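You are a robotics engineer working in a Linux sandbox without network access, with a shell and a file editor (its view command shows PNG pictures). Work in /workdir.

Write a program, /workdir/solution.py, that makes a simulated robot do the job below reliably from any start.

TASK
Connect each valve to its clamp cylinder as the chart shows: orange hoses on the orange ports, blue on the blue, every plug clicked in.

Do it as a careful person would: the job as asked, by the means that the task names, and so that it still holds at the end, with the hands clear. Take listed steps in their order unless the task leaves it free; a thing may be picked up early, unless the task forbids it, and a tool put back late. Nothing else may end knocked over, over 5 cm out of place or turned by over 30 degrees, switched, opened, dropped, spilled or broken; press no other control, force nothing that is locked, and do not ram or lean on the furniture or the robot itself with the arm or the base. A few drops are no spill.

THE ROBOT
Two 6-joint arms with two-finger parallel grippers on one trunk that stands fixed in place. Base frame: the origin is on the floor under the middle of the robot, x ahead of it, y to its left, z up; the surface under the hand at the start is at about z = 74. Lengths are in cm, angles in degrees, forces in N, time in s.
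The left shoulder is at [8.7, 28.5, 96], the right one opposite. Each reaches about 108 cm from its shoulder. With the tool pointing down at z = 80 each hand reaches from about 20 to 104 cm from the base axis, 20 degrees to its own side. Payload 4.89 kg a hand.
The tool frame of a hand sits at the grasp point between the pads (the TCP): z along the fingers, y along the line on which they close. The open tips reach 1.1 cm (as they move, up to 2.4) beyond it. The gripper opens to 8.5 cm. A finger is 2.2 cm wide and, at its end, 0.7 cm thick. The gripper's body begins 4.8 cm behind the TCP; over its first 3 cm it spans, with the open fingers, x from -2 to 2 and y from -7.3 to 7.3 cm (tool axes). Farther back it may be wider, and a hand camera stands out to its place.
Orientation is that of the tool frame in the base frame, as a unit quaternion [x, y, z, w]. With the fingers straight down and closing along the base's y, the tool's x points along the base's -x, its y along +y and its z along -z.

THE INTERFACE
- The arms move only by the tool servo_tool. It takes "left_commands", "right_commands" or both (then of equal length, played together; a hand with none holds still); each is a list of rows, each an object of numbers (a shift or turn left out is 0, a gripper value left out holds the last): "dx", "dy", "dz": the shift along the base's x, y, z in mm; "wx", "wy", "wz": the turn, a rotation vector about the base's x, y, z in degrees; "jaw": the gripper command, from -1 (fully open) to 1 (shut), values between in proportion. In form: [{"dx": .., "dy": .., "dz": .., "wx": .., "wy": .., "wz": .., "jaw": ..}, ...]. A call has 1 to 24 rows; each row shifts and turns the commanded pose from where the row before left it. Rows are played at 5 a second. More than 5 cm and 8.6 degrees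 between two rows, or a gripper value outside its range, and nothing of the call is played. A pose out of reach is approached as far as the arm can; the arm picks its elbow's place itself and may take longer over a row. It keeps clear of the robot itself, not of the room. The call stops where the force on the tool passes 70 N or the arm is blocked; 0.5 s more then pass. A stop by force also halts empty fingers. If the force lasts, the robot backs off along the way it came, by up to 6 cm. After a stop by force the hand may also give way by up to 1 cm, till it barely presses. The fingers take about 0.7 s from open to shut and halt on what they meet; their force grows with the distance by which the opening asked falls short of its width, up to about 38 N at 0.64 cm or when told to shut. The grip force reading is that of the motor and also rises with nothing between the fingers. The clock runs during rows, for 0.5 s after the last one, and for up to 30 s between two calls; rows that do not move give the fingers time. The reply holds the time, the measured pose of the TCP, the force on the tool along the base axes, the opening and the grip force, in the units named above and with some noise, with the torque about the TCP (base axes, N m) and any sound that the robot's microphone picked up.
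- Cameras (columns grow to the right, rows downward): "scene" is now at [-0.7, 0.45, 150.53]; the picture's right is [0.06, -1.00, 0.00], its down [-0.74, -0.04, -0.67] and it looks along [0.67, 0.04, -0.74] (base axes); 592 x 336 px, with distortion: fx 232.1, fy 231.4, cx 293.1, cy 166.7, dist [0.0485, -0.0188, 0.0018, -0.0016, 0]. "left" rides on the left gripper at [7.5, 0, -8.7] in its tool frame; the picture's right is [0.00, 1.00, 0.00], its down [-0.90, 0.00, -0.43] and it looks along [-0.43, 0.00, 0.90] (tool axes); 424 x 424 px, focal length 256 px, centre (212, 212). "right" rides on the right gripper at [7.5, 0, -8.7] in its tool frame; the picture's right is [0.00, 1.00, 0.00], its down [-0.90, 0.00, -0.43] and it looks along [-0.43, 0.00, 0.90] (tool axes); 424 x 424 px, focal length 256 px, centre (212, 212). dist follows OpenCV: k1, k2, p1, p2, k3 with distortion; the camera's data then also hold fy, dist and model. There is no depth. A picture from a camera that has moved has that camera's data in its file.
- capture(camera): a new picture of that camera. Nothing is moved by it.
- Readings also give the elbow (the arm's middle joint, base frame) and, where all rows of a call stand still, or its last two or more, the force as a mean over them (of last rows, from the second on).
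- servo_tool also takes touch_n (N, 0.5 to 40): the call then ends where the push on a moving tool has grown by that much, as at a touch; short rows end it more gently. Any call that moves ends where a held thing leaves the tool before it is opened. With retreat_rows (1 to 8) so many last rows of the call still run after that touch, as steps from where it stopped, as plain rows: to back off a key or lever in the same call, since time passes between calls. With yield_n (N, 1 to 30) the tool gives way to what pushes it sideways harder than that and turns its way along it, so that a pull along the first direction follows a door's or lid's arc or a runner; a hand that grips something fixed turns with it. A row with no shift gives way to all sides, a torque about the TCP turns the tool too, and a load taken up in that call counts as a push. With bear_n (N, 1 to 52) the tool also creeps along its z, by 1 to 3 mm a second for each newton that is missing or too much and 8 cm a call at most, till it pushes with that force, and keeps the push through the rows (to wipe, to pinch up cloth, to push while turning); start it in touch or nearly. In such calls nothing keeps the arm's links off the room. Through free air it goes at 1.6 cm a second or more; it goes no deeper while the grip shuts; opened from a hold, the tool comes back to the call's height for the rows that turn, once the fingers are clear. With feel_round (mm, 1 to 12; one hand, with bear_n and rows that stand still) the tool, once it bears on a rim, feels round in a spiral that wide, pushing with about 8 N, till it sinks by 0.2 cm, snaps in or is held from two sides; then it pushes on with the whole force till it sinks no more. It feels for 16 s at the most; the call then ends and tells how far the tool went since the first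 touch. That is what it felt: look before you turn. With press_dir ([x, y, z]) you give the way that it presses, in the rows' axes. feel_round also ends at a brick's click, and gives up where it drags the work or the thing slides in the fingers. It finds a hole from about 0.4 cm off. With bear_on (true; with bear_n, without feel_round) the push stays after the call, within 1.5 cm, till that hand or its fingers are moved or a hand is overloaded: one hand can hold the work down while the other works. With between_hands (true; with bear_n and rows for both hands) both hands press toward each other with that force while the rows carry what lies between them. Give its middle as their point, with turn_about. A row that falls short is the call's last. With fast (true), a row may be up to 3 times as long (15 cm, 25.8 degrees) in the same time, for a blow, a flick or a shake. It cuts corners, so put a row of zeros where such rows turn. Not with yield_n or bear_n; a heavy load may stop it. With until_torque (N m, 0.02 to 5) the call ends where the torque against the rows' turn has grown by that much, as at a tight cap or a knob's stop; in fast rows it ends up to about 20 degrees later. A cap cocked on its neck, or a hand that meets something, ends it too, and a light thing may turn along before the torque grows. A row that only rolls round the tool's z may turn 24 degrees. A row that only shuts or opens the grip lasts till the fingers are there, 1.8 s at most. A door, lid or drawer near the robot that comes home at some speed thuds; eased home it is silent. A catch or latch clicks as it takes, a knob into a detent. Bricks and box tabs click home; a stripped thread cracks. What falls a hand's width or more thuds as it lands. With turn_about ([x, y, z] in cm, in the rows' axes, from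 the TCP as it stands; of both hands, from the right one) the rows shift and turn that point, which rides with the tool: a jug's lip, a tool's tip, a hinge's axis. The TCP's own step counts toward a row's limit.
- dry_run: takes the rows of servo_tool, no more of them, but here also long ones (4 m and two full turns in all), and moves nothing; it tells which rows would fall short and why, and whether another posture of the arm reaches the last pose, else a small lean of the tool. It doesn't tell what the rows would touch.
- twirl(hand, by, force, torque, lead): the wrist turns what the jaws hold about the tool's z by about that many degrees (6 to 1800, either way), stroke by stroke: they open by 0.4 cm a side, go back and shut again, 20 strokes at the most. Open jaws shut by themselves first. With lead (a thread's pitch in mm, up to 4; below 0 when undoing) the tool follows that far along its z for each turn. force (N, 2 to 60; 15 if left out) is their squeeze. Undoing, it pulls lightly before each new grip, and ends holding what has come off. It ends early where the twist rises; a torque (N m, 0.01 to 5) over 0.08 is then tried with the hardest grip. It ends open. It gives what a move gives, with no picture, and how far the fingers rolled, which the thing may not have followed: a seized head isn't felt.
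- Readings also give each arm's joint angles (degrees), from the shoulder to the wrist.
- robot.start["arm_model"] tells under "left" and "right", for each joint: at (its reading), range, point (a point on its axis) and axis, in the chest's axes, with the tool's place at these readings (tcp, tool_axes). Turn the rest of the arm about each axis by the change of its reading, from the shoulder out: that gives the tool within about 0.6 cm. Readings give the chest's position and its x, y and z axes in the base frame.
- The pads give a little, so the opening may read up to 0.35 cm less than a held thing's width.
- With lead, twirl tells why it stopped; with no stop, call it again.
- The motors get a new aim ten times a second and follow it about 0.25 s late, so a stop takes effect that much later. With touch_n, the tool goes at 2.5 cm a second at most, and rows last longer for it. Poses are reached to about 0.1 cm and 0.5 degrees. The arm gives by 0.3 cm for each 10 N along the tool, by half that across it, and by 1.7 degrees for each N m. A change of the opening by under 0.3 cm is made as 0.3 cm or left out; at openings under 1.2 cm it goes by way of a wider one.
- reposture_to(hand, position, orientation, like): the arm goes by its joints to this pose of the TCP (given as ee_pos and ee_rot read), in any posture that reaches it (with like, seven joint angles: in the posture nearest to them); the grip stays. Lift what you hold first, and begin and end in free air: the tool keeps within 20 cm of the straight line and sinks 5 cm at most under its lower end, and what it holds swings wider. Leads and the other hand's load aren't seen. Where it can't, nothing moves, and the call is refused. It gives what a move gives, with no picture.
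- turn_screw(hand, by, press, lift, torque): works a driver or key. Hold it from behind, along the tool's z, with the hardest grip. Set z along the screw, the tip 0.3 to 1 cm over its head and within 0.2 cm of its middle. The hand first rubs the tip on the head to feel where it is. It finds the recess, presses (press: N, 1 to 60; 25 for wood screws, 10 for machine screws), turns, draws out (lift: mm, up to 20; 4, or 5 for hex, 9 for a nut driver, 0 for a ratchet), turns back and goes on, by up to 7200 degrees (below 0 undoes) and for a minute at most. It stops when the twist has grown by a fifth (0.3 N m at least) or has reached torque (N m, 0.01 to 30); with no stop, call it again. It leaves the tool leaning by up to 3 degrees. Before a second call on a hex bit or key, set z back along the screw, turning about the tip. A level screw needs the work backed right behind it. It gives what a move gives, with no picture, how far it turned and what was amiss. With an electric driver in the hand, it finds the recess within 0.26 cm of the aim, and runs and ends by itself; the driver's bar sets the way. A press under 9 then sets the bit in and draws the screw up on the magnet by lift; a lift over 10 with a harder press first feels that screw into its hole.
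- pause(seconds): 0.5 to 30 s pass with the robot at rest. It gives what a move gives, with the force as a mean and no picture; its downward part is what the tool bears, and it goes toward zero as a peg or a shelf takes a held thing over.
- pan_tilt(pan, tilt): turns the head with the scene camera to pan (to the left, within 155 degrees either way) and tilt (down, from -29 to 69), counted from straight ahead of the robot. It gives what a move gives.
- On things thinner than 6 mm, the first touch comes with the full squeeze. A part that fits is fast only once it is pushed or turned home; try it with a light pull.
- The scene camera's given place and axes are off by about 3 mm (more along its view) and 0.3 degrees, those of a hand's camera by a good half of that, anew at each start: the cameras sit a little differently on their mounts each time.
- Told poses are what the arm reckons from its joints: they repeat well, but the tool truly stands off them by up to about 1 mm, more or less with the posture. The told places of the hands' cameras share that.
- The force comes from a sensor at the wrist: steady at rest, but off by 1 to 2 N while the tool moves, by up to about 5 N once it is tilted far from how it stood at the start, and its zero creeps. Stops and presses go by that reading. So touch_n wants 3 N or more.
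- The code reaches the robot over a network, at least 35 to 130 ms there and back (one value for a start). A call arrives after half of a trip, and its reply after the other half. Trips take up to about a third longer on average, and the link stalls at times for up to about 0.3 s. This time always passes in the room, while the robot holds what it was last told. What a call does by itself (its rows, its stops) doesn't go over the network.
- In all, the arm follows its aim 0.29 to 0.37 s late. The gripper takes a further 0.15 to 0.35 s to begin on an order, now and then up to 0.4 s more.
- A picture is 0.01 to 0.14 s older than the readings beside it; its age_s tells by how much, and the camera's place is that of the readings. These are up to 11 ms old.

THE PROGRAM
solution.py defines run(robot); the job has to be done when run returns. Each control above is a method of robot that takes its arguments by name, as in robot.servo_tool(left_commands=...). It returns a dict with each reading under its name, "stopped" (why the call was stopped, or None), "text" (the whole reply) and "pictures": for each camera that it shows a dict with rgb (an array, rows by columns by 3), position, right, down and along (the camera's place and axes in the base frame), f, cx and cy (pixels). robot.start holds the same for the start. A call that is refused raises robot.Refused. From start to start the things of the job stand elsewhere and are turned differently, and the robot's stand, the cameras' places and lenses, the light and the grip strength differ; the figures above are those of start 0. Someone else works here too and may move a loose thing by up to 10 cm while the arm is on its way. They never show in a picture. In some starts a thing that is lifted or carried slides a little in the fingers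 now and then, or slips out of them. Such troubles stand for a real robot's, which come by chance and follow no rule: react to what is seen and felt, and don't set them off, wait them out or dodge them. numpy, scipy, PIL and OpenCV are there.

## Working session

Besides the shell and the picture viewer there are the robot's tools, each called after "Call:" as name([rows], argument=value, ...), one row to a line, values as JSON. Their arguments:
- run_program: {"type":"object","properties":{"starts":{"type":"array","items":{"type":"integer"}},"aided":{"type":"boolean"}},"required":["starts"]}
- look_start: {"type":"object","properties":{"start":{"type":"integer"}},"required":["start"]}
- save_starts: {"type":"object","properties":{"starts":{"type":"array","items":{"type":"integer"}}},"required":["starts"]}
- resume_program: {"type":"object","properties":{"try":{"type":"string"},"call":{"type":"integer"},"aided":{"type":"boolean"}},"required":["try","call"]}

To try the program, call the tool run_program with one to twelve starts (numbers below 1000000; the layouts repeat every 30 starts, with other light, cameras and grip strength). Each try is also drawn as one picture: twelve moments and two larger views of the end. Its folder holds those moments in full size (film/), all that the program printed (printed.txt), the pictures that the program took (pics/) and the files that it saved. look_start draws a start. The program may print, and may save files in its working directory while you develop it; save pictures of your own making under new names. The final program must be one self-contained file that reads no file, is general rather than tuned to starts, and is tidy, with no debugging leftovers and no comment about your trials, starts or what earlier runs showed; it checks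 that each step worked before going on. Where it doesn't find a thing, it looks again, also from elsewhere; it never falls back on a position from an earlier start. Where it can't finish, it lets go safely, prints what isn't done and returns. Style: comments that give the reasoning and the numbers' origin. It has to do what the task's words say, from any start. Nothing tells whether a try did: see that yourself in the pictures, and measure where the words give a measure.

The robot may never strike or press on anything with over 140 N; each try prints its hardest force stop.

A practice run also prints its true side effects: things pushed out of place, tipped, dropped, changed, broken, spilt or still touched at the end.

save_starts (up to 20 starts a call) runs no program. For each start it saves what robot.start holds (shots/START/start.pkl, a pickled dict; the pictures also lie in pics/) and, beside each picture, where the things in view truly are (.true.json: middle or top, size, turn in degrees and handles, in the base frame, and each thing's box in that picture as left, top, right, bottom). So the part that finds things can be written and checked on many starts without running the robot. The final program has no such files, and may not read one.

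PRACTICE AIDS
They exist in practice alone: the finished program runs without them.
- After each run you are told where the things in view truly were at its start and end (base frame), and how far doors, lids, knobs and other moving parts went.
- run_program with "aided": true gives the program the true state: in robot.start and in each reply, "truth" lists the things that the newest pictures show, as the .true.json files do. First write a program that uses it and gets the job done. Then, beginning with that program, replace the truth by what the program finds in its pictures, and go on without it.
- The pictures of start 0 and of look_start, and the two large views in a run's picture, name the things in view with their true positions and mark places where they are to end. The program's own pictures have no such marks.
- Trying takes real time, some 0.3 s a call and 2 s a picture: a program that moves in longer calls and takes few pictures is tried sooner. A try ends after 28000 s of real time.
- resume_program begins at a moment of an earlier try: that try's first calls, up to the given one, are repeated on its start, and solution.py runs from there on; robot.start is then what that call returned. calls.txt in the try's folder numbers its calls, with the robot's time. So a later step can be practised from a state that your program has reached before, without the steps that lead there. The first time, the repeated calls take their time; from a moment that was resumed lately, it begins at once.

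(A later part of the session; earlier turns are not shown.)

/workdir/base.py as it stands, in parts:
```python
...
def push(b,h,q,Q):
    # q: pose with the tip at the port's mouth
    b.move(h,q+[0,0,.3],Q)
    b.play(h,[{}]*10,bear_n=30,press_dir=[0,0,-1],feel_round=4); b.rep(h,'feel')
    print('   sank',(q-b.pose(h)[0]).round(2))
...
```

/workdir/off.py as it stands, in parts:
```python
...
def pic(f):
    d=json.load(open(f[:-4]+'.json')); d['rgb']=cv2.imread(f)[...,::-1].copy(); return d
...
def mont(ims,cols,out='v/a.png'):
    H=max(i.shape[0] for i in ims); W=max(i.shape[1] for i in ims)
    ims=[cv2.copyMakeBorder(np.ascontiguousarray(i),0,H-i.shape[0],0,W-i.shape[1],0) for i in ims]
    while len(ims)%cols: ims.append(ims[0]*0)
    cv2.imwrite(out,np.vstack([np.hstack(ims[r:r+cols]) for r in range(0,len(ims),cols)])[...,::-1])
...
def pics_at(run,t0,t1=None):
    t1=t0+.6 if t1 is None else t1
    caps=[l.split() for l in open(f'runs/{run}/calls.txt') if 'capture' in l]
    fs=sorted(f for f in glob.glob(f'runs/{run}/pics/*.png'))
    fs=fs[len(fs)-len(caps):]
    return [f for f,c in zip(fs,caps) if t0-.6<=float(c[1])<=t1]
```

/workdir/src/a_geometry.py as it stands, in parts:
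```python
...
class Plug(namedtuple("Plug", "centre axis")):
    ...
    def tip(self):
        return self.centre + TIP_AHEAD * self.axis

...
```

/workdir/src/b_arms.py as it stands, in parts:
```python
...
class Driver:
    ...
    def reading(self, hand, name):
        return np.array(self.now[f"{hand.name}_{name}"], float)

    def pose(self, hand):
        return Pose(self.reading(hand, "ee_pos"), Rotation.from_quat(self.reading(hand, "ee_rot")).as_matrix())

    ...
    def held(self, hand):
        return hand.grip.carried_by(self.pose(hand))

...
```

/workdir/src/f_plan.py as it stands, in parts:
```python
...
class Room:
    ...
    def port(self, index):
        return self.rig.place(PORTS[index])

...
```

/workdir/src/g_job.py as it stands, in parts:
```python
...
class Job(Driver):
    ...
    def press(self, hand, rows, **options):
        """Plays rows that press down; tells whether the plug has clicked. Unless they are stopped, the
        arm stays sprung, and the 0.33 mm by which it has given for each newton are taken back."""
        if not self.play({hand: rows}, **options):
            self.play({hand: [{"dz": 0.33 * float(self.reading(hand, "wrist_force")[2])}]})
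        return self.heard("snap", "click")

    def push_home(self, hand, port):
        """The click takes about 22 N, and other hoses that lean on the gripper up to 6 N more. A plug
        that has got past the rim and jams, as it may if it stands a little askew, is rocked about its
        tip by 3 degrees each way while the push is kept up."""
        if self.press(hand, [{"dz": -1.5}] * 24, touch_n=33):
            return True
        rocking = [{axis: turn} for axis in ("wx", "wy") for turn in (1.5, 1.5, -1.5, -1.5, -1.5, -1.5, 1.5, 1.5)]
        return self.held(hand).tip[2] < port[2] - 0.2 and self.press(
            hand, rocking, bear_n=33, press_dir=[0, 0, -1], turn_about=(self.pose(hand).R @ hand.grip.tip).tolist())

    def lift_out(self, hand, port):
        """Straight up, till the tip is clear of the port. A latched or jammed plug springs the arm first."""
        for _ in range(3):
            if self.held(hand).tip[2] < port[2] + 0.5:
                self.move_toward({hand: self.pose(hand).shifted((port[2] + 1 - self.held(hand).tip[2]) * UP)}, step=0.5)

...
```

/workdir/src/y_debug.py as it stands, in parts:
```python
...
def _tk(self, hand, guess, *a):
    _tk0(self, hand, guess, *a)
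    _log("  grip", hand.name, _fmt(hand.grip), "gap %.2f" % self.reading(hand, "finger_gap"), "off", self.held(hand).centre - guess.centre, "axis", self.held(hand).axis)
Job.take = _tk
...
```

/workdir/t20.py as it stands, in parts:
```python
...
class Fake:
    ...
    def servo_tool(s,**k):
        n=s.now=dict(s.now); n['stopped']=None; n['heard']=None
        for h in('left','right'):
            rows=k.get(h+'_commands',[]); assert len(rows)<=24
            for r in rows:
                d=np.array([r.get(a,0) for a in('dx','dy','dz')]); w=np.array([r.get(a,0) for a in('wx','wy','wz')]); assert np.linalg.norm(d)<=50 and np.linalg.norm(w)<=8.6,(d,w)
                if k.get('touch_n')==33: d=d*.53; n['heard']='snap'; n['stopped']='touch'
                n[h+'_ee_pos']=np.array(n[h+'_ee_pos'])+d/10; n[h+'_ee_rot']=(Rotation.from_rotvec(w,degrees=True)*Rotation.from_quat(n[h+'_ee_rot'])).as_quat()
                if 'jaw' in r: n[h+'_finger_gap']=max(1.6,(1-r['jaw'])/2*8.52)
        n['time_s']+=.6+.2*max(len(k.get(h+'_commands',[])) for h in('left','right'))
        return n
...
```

Call:
run_program(starts=[29,9,25,16], aided=true)

```text
start 29: the program ran to its end; ended at 292 s after 130 calls; force stops 0; side effects: none; picture: runs/024_start29/film.png
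truly, at the start (base frame, cm): orange air hose middle [65.3, -29.5, 74.4]; orange hose plug middle [56.0, -22.9, 74.8], turned 42.0 degrees; orange hose plug middle [60.9, -18.9, 74.8], turned 35.0 degrees; blue air hose middle [54.3, 34.1, 74.4]; blue hose plug middle [49.3, 24.0, 74.8], turned 165.0 degrees; blue hose plug middle [53.7, 22.9, 74.8], turned 165.0 degrees; orange air hose middle [65.1, 41.3, 74.4]; orange hose plug middle [61.5, 30.6, 74.8], turned 173.0 degrees; orange hose plug middle [66.1, 30.1, 74.8], turned 173.0 degrees; blue air hose middle [68.0, -8.7, 78.6]; blue hose plug middle [70.0, -19.7, 75.0], turned 21.0 degrees; blue hose plug middle [77.7, -14.7, 75.2], turned 37.0 degrees; orange air hose middle [84.1, -30.2, 74.4]; orange hose plug middle [77.7, -21.0, 74.8], turned 23.0 degrees; orange hose plug middle [81.9, -19.2, 74.8], turned 23.0 degrees; blue air hose middle [84.1, 40.5, 74.4]
truly, at the end (base frame, cm): orange air hose middle [65.3, -29.5, 74.4]; orange hose plug middle [56.0, -22.9, 74.8], turned 42.0 degrees; orange hose plug middle [60.9, -18.9, 74.8], turned 35.0 degrees; blue air hose middle [54.3, 34.1, 74.4]; blue hose plug middle [49.3, 24.0, 74.8], turned 165.0 degrees; blue hose plug middle [53.7, 22.9, 74.8], turned 165.0 degrees; orange air hose middle [65.1, 41.3, 74.4]; orange hose plug middle [61.5, 30.6, 74.8], turned 173.0 degrees; orange hose plug middle [66.1, 30.1, 74.8], turned 173.0 degrees; blue air hose middle [77.4, 7.4, 90.0]; blue hose plug middle [69.3, 1.1, 80.1], turned 43.0 degrees; blue hose plug middle [84.9, 14.3, 80.1], turned 43.0 degrees; orange air hose middle [84.1, -30.2, 74.4]; orange hose plug middle [77.7, -21.0, 74.8], turned 23.0 degrees; orange hose plug middle [81.9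, -19.2, 74.8], turned 23.0 degrees; blue air hose middle [83.8, 40.8, 74.4]
The chart shows V1 to C3, V2 to C1, V3 to C4, V4 to C2
Trouble: the plug is not where it should be
EXC _Stop('time')
done 2 sounds []

start 9: the program ran to its end; ended at 283 s after 131 calls; force stops 0; side effects: none; picture: runs/024_start9/film.png
truly, at the start (base frame, cm): orange air hose middle [40.8, -14.1, 74.4]; orange hose plug middle [45.3, -3.8, 74.8], turned -35.0 degrees; orange hose plug middle [49.0, -6.5, 74.8], turned -35.0 degrees; blue air hose middle [57.8, 45.0, 74.4]; blue hose plug middle [50.7, 36.3, 74.8], turned 152.0 degrees; blue hose plug middle [54.7, 34.2, 74.8], turned 152.0 degrees; orange air hose middle [68.2, 43.0, 74.4]; orange hose plug middle [63.3, 32.8, 74.8], turned 166.0 degrees; orange hose plug middle [67.8, 31.7, 74.8], turned 166.0 degrees; blue air hose middle [58.9, -24.3, 74.4]; blue hose plug middle [57.3, -13.2, 74.8], turned -3.0 degrees; blue hose plug middle [61.9, -13.4, 74.8], turned -3.0 degrees; orange air hose middle [61.0, -26.4, 74.8]; orange hose plug middle [64.1, -15.8, 75.0], turned 171.0 degrees; orange hose plug middle [66.5, -17.5, 74.8], turned 140.0 degrees; blue air hose middle [76.4, 49.1, 74.4]
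truly, at the end (base frame, cm): orange air hose middle [74.8, 16.5, 90.2]; orange hose plug middle [79.9, 15.5, 80.1], turned 136.0 degrees; orange hose plug middle [70.8, 22.0, 80.1], turned 133.0 degrees; blue air hose middle [71.8, 15.4, 90.0]; blue hose plug middle [79.9, 11.9, 80.1], turned -48.0 degrees; blue hose plug middle [64.2, 22.0, 80.1], turned 30.0 degrees; orange air hose middle [68.2, 43.0, 74.4]; orange hose plug middle [63.3, 32.8, 74.8], turned 166.0 degrees; orange hose plug middle [67.8, 31.7, 74.8], turned 166.0 degrees; blue air hose middle [59.1, -24.2, 74.4]; blue hose plug middle [57.5, -13.1, 74.8], turned -2.0 degrees; blue hose plug middle [61.9, -13.4, 74.8], turned -3.0 degrees; orange air hose middle [61.2, -26.4, 74.8]; orange hose plug middle [64.1, -15.8, 75.0], turned 171.0 degrees; orange hose plug middle [66.6, -17.5, 74.9], turned 140.0 degrees; blue air hose middle [76.4, 49.1, 74.4]
The chart shows V1 to C3, V2 to C1, V3 to C4, V4 to C2
EXC _Stop('time')
done 3 sounds []

start 25: the program ran to its end; ended at 279 s after 129 calls; force stops 0; side effects: none; picture: runs/024_start25/film.png
truly, at the start (base frame, cm): orange air hose middle [50.9, -39.0, 74.8]; orange hose plug middle [49.8, -28.3, 75.0], turned -168.0 degrees; orange hose plug middle [54.3, -28.8, 74.8], turned 156.0 degrees; blue air hose middle [47.9, 29.0, 74.4]; blue hose plug middle [49.9, 17.9, 74.8], turned -158.0 degrees; blue hose plug middle [54.1, 19.6, 74.8], turned -158.0 degrees; orange air hose middle [62.6, 31.6, 74.4]; orange hose plug middle [63.6, 20.4, 74.8], turned -163.0 degrees; orange hose plug middle [68.0, 21.7, 74.8], turned -163.0 degrees; blue air hose middle [59.3, -30.9, 74.4]; blue hose plug middle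 [58.2, -19.9, 74.8], turned -7.0 degrees; blue hose plug middle [62.8, -20.1, 74.8], turned -8.0 degrees; orange air hose middle [74.1, -33.0, 74.8]; orange hose plug middle [69.5, -22.8, 74.8], turned 13.0 degrees; orange hose plug middle [73.0, -21.9, 74.8], turned 17.0 degrees; blue air hose middle [73.7, 34.7, 74.4]
truly, at the end (base frame, cm): orange air hose middle [50.9, -39.0, 74.8]; orange hose plug middle [49.8, -28.3, 75.0], turned -168.0 degrees; orange hose plug middle [54.3, -28.8, 74.8], turned 156.0 degrees; blue air hose middle [73.4, 1.7, 89.8]; blue hose plug middle [79.9, 9.2, 80.1], turned 15.0 degrees; blue hose plug middle [64.2, -4.0, 80.1], turned 66.0 degrees; orange air hose middle [63.1, 31.7, 74.4]; orange hose plug middle [63.7, 20.4, 74.8], turned -167.0 degrees; orange hose plug middle [68.1, 21.7, 74.8], turned -165.0 degrees; blue air hose middle [72.2, 7.1, 90.2]; blue hose plug middle [79.9, 1.9, 80.1], turned 135.0 degrees; blue hose plug middle [64.2, 12.0, 80.1], turned 166.0 degrees; orange air hose middle [75.0, 8.7, 90.9]; orange hose plug middle [79.9, 5.5, 80.1], turned 136.0 degrees; orange hose plug middle [70.8, 12.0, 80.1], turned 134.0 degrees; blue air hose middle [73.7, 34.7, 74.4]
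The chart shows V1 to C3, V2 to C1, V3 to C4, V4 to C2
EXC _Stop('time')
done 3 sounds []

start 16: the program ran to its end; ended at 251 s after 111 calls; force stops 0; side effects: blue hose a is still touched; blue hose b is still touched; picture: runs/024_start16/film.png
truly, at the start (base frame, cm): orange air hose middle [57.8, -27.2, 74.4]; orange hose plug middle [55.5, -16.3, 74.8], turned 0.0 degrees; orange hose plug middle [60.1, -16.2, 74.8], turned 0.0 degrees; blue air hose middle [64.4, 33.2, 74.4]; blue hose plug middle [63.6, 22.0, 74.8], turned -172.0 degrees; blue hose plug middle [68.2, 22.6, 74.8], turned -172.0 degrees; orange air hose middle [78.7, 31.4, 74.4]; orange hose plug middle [73.3, 21.6, 74.8], turned 164.0 degrees; orange hose plug middle [77.7, 20.2, 74.8], turned 162.0 degrees; blue air hose middle [75.8, -39.0, 74.7]; blue hose plug middle [71.5, -29.0, 75.0], turned -151.0 degrees; blue hose plug middle [75.3, -28.3, 74.8], turned 177.0 degrees; orange air hose middle [83.1, -31.7, 74.4]; orange hose plug middle [82.0, -20.5, 74.8], turned -6.0 degrees; orange hose plug middle [86.5, -20.9, 74.8], turned -6.0 degrees; blue air hose middle [80.9, 36.4, 74.7]
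truly, at the end (base frame, cm): orange air hose middle [85.7, 9.1, 90.9]; orange hose plug middle [89.9, 5.5, 80.1], turned 135.0 degrees; orange hose plug middle [80.8, 12.0, 80.1], turned 135.0 degrees; blue air hose middle [54.9, -3.8, 99.4]; blue hose plug middle [59.4, 2.5, 94.5], turned 45.0 degrees; blue hose plug middle [54.8, -3.5, 85.3], turned 47.0 degrees; orange air hose middle [78.4, 31.7, 74.4]; orange hose plug middle [73.3, 21.6, 74.8], turned 164.0 degrees; orange hose plug middle [77.8, 20.5, 74.8], turned 165.0 degrees; blue air hose middle [75.8, -39.0, 74.8]; blue hose plug middle [71.7, -28.9, 75.0], turned -152.0 degrees; blue hose plug middle [75.3, -28.3, 74.8], turned 176.0 degrees; orange air hose middle [83.1, -31.7, 74.4]; orange hose plug middle [82.0, -20.5, 74.8], turned -6.0 degrees; orange hose plug middle [86.5, -20.9, 74.8], turned -6.0 degrees; blue air hose middle [81.6, 5.7, 90.1]
The chart shows V1 to C3, V2 to C1, V3 to C4, V4 to C2
EXC _Stop('time')
done 2 sounds []
```

```bash
cd /workdir; ./lf 024_start29 0 300 200; for s in 9 25 16; do echo == $s; ./lf 024_start$s 0 300 150 | grep -E "t33|wig|SEAT|grip|TROUBLE|BLOCK"; done
```

```text
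 37.9 pick 
 37.9 search 
 37.9 -> Pick(-24.0,Loose(Plug[ 69.69 -18.93 74.78][ 0.35 -0.94 -0. ],1,side1,w0,x0),right,Grasp(3.3,slant70,[-0.19 0. 1.94],3.2))
 53.6 right t5} | None | F [ 0.7 -0.2 0.1] tcp [ 69.7 -19.13 77.19]
 55.0 grip right Plug[-0.15 -0. 1.91][0.94 0. 0.35] gap 1.63 off [ 0.06 -0.3 0.49] axis [ 0.41 -0.89 -0.22]
 68.4 hand_over 
 68.4 -> ((225,135,180,1.56),[1],Plug[49.3 7.69 86. ][ 0.11 -0.11 -0.99])
 78.1 TROUBLE in take : the plug is not where it should be
 78.1 recover 
 78.1 let_go 
 87.5 hand_over 
 111.8 find_hang True Plug[ 7.39 0. -9.12][-0.18 -0.02 -0.98] turn -78 true plugs rel [0. 0.2 0. ] [ 7.2 -1.4 -9. ]
 111.8 -> ((281.53,0,90,0.58),[1],Plug[55.65 5.04 86. ][-0.18 -0.02 -0.98])
 129.1 left t5} | None | F [ 0.2 -0.2 -0.3] tcp [55.98 6.1 87.15]
 130.6 grip left Plug[-0.09 -0. 1.64][ 0.64 -0. 0.77] gap 1.60 off [ 0.13 -0.08 -0.07] axis [-0.16 -0.03 -0.99]
 130.6 hand_over 
 130.6 -> ((135,225,225,0.13),[2],Plug[49.3 2.39 91. ][ 0.11 0.11 -0.99])
 135.2 let_go 
 148.2 right t5} | None | F [-1.4 -0.2 3. ] tcp [48.59 1.19 92.06]
 149.8 grip right Plug[-0.07 0. 1.62][ 0.65 -0. 0.76] gap 1.60 off [ 0.22 -0.28 0.1 ] axis [ 0.15 0.13 -0.98]
 149.8 connect 
 156.8 hover left F [-0.3 -0.7 -0.5]
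 156.8 hover right F [-0.2 0.4 2.1]
 156.8 plug_in left (1,135,0) port off [-0.02 -0.06 -0.11]
 164.2 left t33} | None | snap F [-5. 1.8 29. ] tip [-0.06 9.3 -1.53]
 165.1 SEAT left slant40 [ 0.07 -0.01 -1.41]
 165.1 plug_in right (13,225,0) port off [-0.25 -0.12 -0.16]
 170.8 right t33} | r18 touch | F [0.2 0.8 5. ] tip [-15.84 -3.98 -0.24]
 177.6 right t33} | r17 touch | F [-0.7 0.8 4.3] tip [-16.11 -4.28 -0.22]
 185.5 right t33} | r23 touch | F [0.3 0.6 5.4] tip [-15.61 -3.86 -1.16]
 189.5 right wig | None | snap F [-3.5 -1.2 33.1] tip [-15.65 -3.91 -1.74]
 190.4 SEAT right slant40 [-0.35 0.06 -1.56]
 190.4 let_go 
 206.2 pick 
 206.2 search 
 206.2 -> Pick(-1.4,Loose(Plug[91.48 30.78 74.8 ][-0.13 -0.99 0.01],0,side1,w1,x1),left,Grasp(0.1,slant42,[-0.5 0. 1.97],3.2))
 215.1 left t5} | None | F [ 0.5 -0.5 -0.6] tcp [91.53 31.82 76.59]
 216.7 grip left Plug[-0.53 0. 2.03][0.67 0. 0.74] gap 1.63 off [-0.11 -0.12 0.06] axis [-0.14 -0.99 0.01]
 227.7 hand_over 
 227.7 -> ((90,360,270,0.57),[1],Plug[55.7 5.04 86. ][-0.16 0. -0.99])
 245.3 right t5} | None | F [-1.3 0.4 2.7] tcp [56.17 3.63 87.15]
 246.7 grip right Plug[-0.07 0. 1.57][0.65 0. 0.76] gap 1.60 off [ 0.29 -0.39 -0.03] axis [-0.15 -0.04 -0.99]
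 246.7 connect 
 256.3 hover left F [ 0.6 0.2 -0.6]
 256.3 hover right F [-0.8 0.2 2.6]
 256.3 plug_in left (8,135,0) port off [-0.02 -0.04 -0.15]
 263.6 left t33} | None | snap F [-3.9 -0.3 31.3] tip [-9.03 11.91 -1.56]
 264.6 SEAT left slant42 [-0.07 -0.02 -1.41]
 264.6 plug_in right (2,255,4) port off [-0.13 -0.17 -0.15]
 271.7 right t33} | None | snap F [-4.4 1.3 30.2] tip [-0.04 5.45 -1.54]
 272.7 SEAT right slant40 [-0.12 0.05 -1.39]
 272.7 let_go 
 291.5 Traceback (most recent call last):
== 9
 47.2 grip right Plug[-0.54 -0. 2.01][0.67 0. 0.75] gap 1.60 off [ 0.02 -0.05 0. ] axis [ 0.58 0.81 -0. ]
 77.8 grip left Plug[-0.14 0. 1.59][0.64 0. 0.77] gap 1.60 off [ 0.99 0.8 -0.09] axis [ 0.13 -0.11 -0.99]
 91.8 right t33} | None | snap F [-3. -0.8 25.7] tip [ 0.04 5.62 -1.36]
 92.7 SEAT right slant42 [-0.14 0.04 -1.37]
 99.5 left t33} | r24 touch | snap F [ 2.5 -2.2 3.9] tip [-8.98 11.92 -1.31]
 99.5 SEAT left slant40 [-0.08 0. -1.28]
 126.4 grip left Plug[-0.61 -0. 1.9 ][ 0.59 -0. 0.81] gap 1.60 off [-0.03 -0.09 -0.04] axis [-0.47 -0.88 -0.02]
 155.7 grip right Plug[-0.09 0. 1.63][ 0.65 -0. 0.76] gap 1.60 off [ 0. -1.49 0.09] axis [-0.17 -0.01 -0.99]
 170.4 left t33} | r24 touch | snap F [ 0.3 -2.4 5. ] tip [-15.6 11.85 -1.38]
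 170.4 SEAT left slant36 [-0.14 0.05 -1.38]
 177.2 right t33} | None | snap F [-2.8 -0.3 26.6] tip [-0.02 1.99 -1.31]
 178.1 SEAT right slant40 [-0.11 0.06 -1.35]
 206.5 grip right Plug[-0.63 0. 1.87][ 0.59 -0. 0.81] gap 1.60 off [-0.07 -0.02 -0.01] axis [0.31 0.95 0.01]
 239.2 grip left Plug[-0.06 -0. 1.6 ][ 0.64 -0. 0.76] gap 1.64 off [-0.09 3.25 -0.39] axis [-0.15 -0.05 -0.99]
 255.5 right t33} | None | F [-1.2 1.6 31.5] tip [-15.6 -3.78 -1.41]
 260.3 right wig | None | snap F [-0.3 0.9 29.4] tip [-15.61 -3.81 -2.14]
 261.2 SEAT right slant36 [-0.17 0.03 -2.19]
 268.2 left t33} | r24 touch | snap F [-3.5 -0.9 5.5] tip [ 0. 9.32 -1.33]
 268.2 SEAT left slant40 [ 0.05 0.04 -1.3 ]
== 25
 47.0 grip right Plug[-0.6 -0. 1.96][ 0.59 -0. 0.81] gap 1.60 off [ 0.04 -0.03 0.03] axis [-0.24 0.97 0.01]
 75.5 grip left Plug[-0.09 -0. 1.61][ 0.64 -0. 0.76] gap 1.60 off [0.47 0.49 0.17] axis [ 0.15 -0.13 -0.98]
 90.2 right t33} | None | snap F [-5.6 -2.7 29. ] tip [ 0.13 5.49 -1.44]
 91.1 SEAT right slant36 [-0.05 0.01 -1.43]
 98.1 left t33} | r24 touch | snap F [ 1.8 -0.8 4.1] tip [-8.95 11.92 -1.34]
 98.1 SEAT left slant40 [-0.14 -0.04 -1.31]
 125.0 grip right Plug[-0.5 0. 1.91][ 0.58 -0. 0.81] gap 1.60 off [ 0.07 -0.07 0.03] axis [0.13 0.99 0.05]
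 154.7 grip left Plug[-0.09 -0. 1.68][0.65 0. 0.76] gap 1.65 off [-0.07 -0.09 0.14] axis [ 0.16 0.04 -0.99]
 169.3 right t33} | None | snap F [-5. -2.3 30.8] tip [ 0.13 1.92 -1.47]
 170.2 SEAT right slant36 [-0.09 -0.01 -1.45]
 177.0 left t33} | r24 touch | snap F [ 2.3 -1.6 3.3] tip [-15.59 11.93 -1.4 ]
 177.0 SEAT left slant40 [-0.09 -0.09 -1.32]
 204.2 grip left Plug[-0.56 0. 1.89][ 0.59 -0. 0.81] gap 1.60 off [ 0.11 -0.02 0.07] axis [ 0.36 -0.93 -0.03]
 234.2 grip right Plug[-0.09 0. 1.7 ][ 0.64 -0. 0.77] gap 1.65 off [ 1.84 -1.63 0.02] axis [ 0.07 0.1 -0.99]
 250.6 left t33} | r24 touch | snap F [ 1.4 -1.9 5.2] tip [ 0.12 9.23 -1.32]
 250.6 SEAT left slant36 [-0.11 -0.09 -1.29]
 255.6 right t33} | r15 touch | F [-0.7 -0.9 2.1] tip [-15.51 -4.09 0.01]
 263.8 right t33} | r24 touch | snap F [ 0.4 3.7 -0.3] tip [-15.62 -4.1 -1.55]
 263.8 SEAT right slant40 [ 0.09 -0.02 -1.57]
== 16
 50.0 grip right Plug[-0.63 -0. 1.94][ 0.58 -0. 0.81] gap 1.60 off [ 0.09 0.01 -0.05] axis [-0.01 1. 0.03]
 80.0 grip left Plug[-0.09 0. 1.62][0.64 0. 0.77] gap 1.60 off [ 0.61 0.34 -0.28] axis [ 0.14 -0.1 -0.98]
 95.2 right t33} | None | snap F [-4.4 -4.5 29.6] tip [ 0.14 5.66 -1.12]
 96.3 SEAT right slant36 [-0.1 0.07 -1.18]
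 103.5 left t33} | None | snap F [-0.4 0.7 31.8] tip [-8.91 12.09 -1.48]
 104.5 SEAT left slant40 [-0.06 0.01 -1.42]
 133.5 grip left Plug[-0.61 0. 1.9 ][0.59 0. 0.81] gap 1.65 off [0.15 0.02 0.18] axis [ 0.33 -0.94 -0.02]
 166.1 grip right Plug[-0.06 -0. 1.7 ][0.64 0. 0.76] gap 1.60 off [-0.14 -1.7 0.11] axis [-0.15 0.01 -0.99]
 182.1 left t33} | r24 touch | snap F [ 1.3 -0.2 2.4] tip [-15.5 12.09 -1.48]
 182.1 SEAT left slant36 [-0.13 0.02 -1.42]
 189.1 right t33} | None | snap F [-4.5 -3.7 29.5] tip [ 0.06 2.02 -1.33]
 190.2 SEAT right slant40 [-0.06 0.05 -1.43]
 219.1 grip left Plug[-0.56 -0. 1.93][0.59 0. 0.81] gap 1.60 off [0.15 0.02 0.03] axis [ 0.14 -0.99 0. ]
 250.6 grip right Plug[-0.1 -0. 1.53][0.64 0. 0.76] gap 1.60 off [ 0.52 -0.79 0.12] axis [ 0.11 0.09 -0.99]
```

```bash
cd /workdir; for s in 29 9 25 16; do echo == $s; grep -E "hover|port off|SEAT" runs/024_start$s/log.txt | sed 's/  */ /g' | cut -c1-120; done; grep -E "^ *2[45][0-9]|^ *26" runs/024_start9/log.txt | grep play | sed 's/  */ /g'| cut -c1-200
```

```text
== 29
 156.8 hover left F [-0.3 -0.7 -0.5] true(out,y,along)=[-0.13 -0.01 -0.18]
 156.8 hover right F [-0.2 0.4 2.1] true(out,y,along)=[-0.03 0.03 -0.2 ]
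 156.8 plug_in left (1,135,0) port off [-0.02 -0.06 -0.11]
 165.1 SEAT left slant40 [ 0.07 -0.01 -1.41]
 165.1 plug_in right (13,225,0) port off [-0.25 -0.12 -0.16]
 190.4 SEAT right slant40 [-0.35 0.06 -1.56]
 256.3 hover left F [ 0.6 0.2 -0.6] true(out,y,along)=[-8.36 4.46 3.81]
 256.3 hover right F [-0.8 0.2 2.6] true(out,y,along)=[-3.61 0.95 3.86]
 256.3 plug_in left (8,135,0) port off [-0.02 -0.04 -0.15]
 264.6 SEAT left slant42 [-0.07 -0.02 -1.41]
 264.6 plug_in right (2,255,4) port off [-0.13 -0.17 -0.15]
 272.7 SEAT right slant40 [-0.12 0.05 -1.39]
== 9
 84.8 hover left F [ 1.2 -0.9 1.9] true(out,y,along)=[ 0.12 -0.02 0.07]
 84.8 hover right F [ 1. 2.2 -0.9] true(out,y,along)=[-0.04 -0.04 0.17]
 84.8 plug_in right (2,225,0) port off [-0.11 0.03 0. ]
 92.7 SEAT right slant42 [-0.14 0.04 -1.37]
 92.7 plug_in left (8,135,0) port off [ 0.07 -0.02 -0.03]
 99.5 SEAT left slant40 [-0.08 0. -1.28]
 163.4 hover left F [ 1.3 -2. 1.5] true(out,y,along)=[ 0.18 0. -0. ]
 163.4 hover right F [ 0.9 2.6 -1. ] true(out,y,along)=[-0.03 -0.03 0.11]
 163.4 plug_in left (9,120,0) port off [ 0.06 0. -0. ]
 170.4 SEAT left slant36 [-0.14 0.05 -1.38]
 170.4 plug_in right (3,225,0) port off [-0.13 0.06 0.04]
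 178.1 SEAT right slant40 [-0.11 0.06 -1.35]
 248.5 hover left F [ 0.6 -2.2 2.1] true(out,y,along)=[-3.63 -1.03 3.94]
 248.5 hover right F [ 0.7 2.3 -0.4] true(out,y,along)=[-11.44 11.31 3.86]
 248.5 plug_in right (13,225,0) port off [-0.09 0.06 0.04]
 261.2 SEAT right slant36 [-0.17 0.03 -2.19]
 261.2 plug_in left (1,105,4) port off [ 0.05 -0.02 -0.03]
 268.2 SEAT left slant40 [ 0.05 0.04 -1.3 ]
== 25
 83.2 hover left F [ 1. -0.8 1.1] true(out,y,along)=[ 0.01 -0.07 0.05]
 83.2 hover right F [-1.4 -1.1 1.2] true(out,y,along)=[ 0.03 -0.03 -0.1 ]
 83.2 plug_in right (2,225,0) port off [ 0.07 -0.03 -0.01]
 91.1 SEAT right slant36 [-0.05 0.01 -1.43]
 91.1 plug_in left (8,135,0) port off [ 0.02 -0.01 -0.03]
 98.1 SEAT left slant40 [-0.14 -0.04 -1.31]
 162.1 hover left F [ 1.6 -0.8 1.6] true(out,y,along)=[-0.05 0.03 -0.06]
 162.1 hover right F [-1.3 -1.4 0.9] true(out,y,along)=[-0.04 0. -0.07]
 162.1 plug_in right (3,225,0) port off [ 0.08 -0.06 -0.02]
 170.2 SEAT right slant36 [-0.09 -0.01 -1.45]
 170.2 plug_in left (9,120,0) port off [-0.01 -0.04 -0.09]
 177.0 SEAT left slant40 [-0.09 -0.09 -1.32]
 243.3 hover left F [1. 0. 1.3] true(out,y,along)=[-0.05 -0. -0. ]
 243.3 hover right F [-1.2 -0.9 1.3] true(out,y,along)=[-0.15 -0.03 -0.02]
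 243.3 plug_in left (1,105,4) port off [-0. 0.01 -0.03]
 250.6 SEAT left slant36 [-0.11 -0.09 -1.29]
 250.6 plug_in right (13,240,0) port off [ 0.14 -0.04 0.02]
 263.8 SEAT right slant40 [ 0.09 -0.02 -1.57]
== 16
 87.9 hover left F [3.6 0.4 0.7] true(out,y,along)=[ 0.01 -0.1 -0.1 ]
 87.9 hover right F [-0.3 -2.5 2.8] true(out,y,along)=[ 0. -0.06 0.39]
 87.9 plug_in right (2,225,0) port off [0. 0.13 0.05]
 96.3 SEAT right slant36 [-0.1 0.07 -1.18]
 96.3 plug_in left (8,135,0) port off [ 0.14 0.15 -0.06]
 104.5 SEAT left slant40 [-0.06 0.01 -1.42]
 174.2 hover left F [3.5 0.1 0.5] true(out,y,along)=[-4.72 4.81 3.96]
 174.2 hover right F [-1.2 -1.6 0.9] true(out,y,along)=[-2.64 2.51 3.83]
 174.2 plug_in left (9,135,0) port off [ 0.13 0.19 -0.06]
 182.1 SEAT left slant36 [-0.13 0.02 -1.42]
 182.1 plug_in right (3,225,0) port off [-0.02 0.09 0.1 ]
 190.2 SEAT right slant40 [-0.06 0.05 -1.43]
 255.5 play right {'touch_n': 33} | None | F [-1.2 1.6 31.5] tip [-15.6 -3.78 -1.41]
 260.3 play right ['bear_n', 'press_dir', 'turn_about'] | None | snap F [-0.3 0.9 29.4] tip [-15.61 -3.81 -2.14]
 268.2 play left {'touch_n': 33} | stopped in row 24 (left hand) touch | snap F [-3.5 -0.9 5.5] tip [ 0. 9.32 -1.33]
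```

```bash
cd /workdir; python3 - <<'E'
from off import *
fs=pics_at('024_start9',206,207)+pics_at('024_start9',245,250)[-2:]+pics_at('024_start29',156,157)+pics_at('024_start25',241,245)[-1:]
print(fs); mont([pic(f)['rgb'] for f in fs],3)
E
```

```text
['runs/024_start9/pics/140_left.png', 'runs/024_start9/pics/141_right.png', 'runs/024_start29/pics/088_left.png', 'runs/024_start29/pics/089_right.png', 'runs/024_start25/pics/140_right.png']
```

View /workdir/v/a.png

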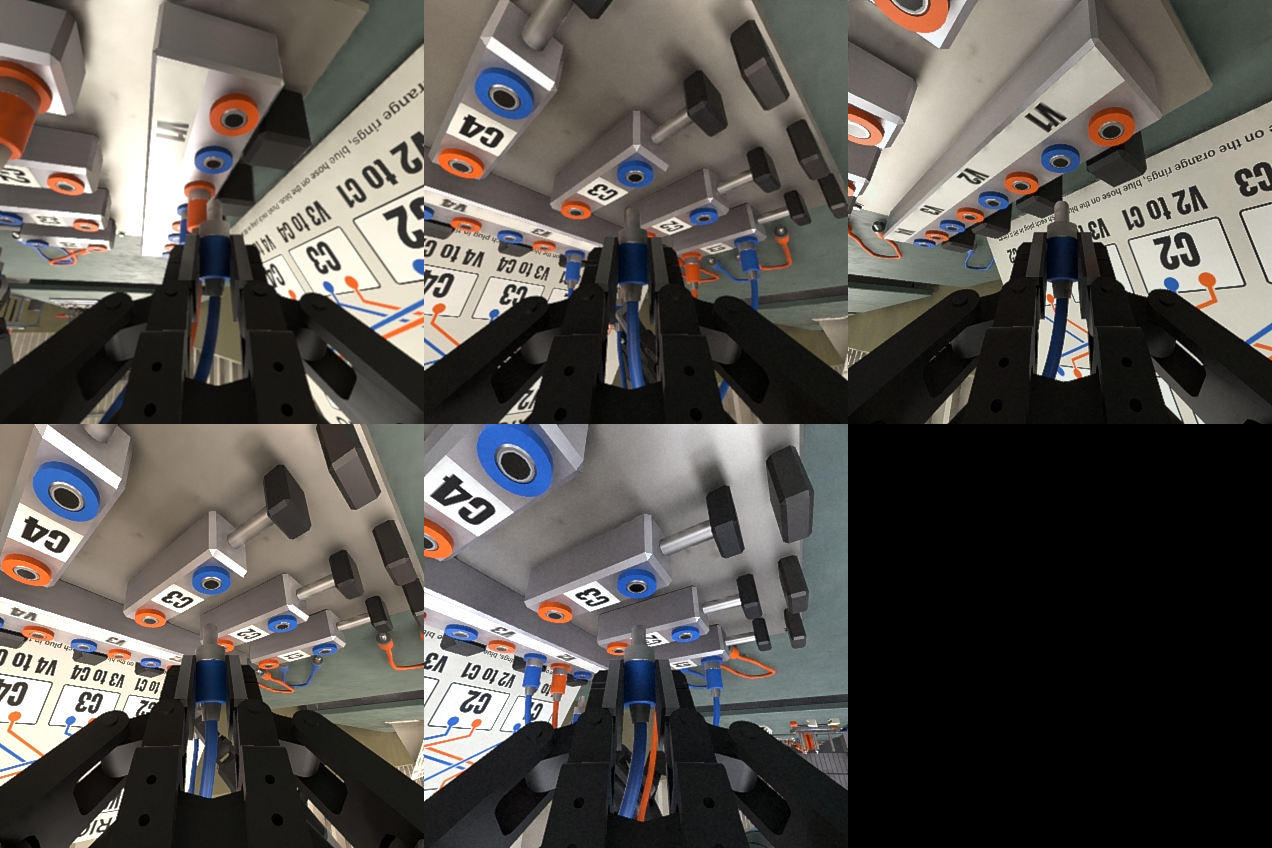

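```bash
cd /workdir; python3 - <<'E'
s=open('src/g_job.py').read()
a=s.index("    def push_home"); b=s.index("    def lift_out")
s=s[:a]+'''    def push_home(self, hand, port):
        """Feels for the hole with a push that can't shift the plug in the pads, which hold from 30 N up.
        The tip stops level with the port's top on the rim, and 0.6 lower at the seal. The click then
        takes about 22 N, and hoses that lean on the gripper up to 6 N more. A plug that jams, as it
        may if it stands a little askew, is rocked about its tip by 3 degrees each way under that push."""
        if self.press(hand, [{"dz": -1.7}] * 20, touch_n=19):
            return True
        if self.held(hand).tip[2] > port[2] - 0.25:
            return False
        rocking = [{axis: turn} for axis in ("wx", "wy") for turn in (1.5, 1.5, -1.5, -1.5, -1.5, -1.5, 1.5, 1.5)]
        return self.press(hand, [{"dz": -1.7}] * 24, touch_n=30) or self.press(
            hand, rocking, bear_n=31, press_dir=[0, 0, -1], turn_about=(self.pose(hand).R @ hand.grip.tip).tolist())

'''+s[b:]
open('src/g_job.py','w').write(s)
s=open('src/y_debug.py').read()
s=s.replace('''"gap %.2f" % self.reading(hand, "finger_gap")''','''"gap %.2f %.0fN" % (self.reading(hand, "finger_gap"), self.reading(hand, "grip_force"))''')
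open('src/y_debug.py','w').write(s)
E
sed -i 's/_LIMIT = .*/_LIMIT = 1400/' src/y_debug.py; sed -i "s/k.get('touch_n')==33: d=d\*.53/k.get('touch_n')==19: d=d*.56/" t20.py; ./build.sh src/y_debug.py; python3 t20.py 12 | tail -2
```

```text
12 [ 75. -10.] 16 done 8 635.8000000000003 2.9
   r0w1x0(0.1,36) r1w1x0(0.1,36) r1w1x0(0.4,36) r0w1x0(1.2,36) l0w0x0(1.1,36) l1w0x1(7.2,42) l0w1x1(1.9,36) r1w1x0(9.9,70)
```

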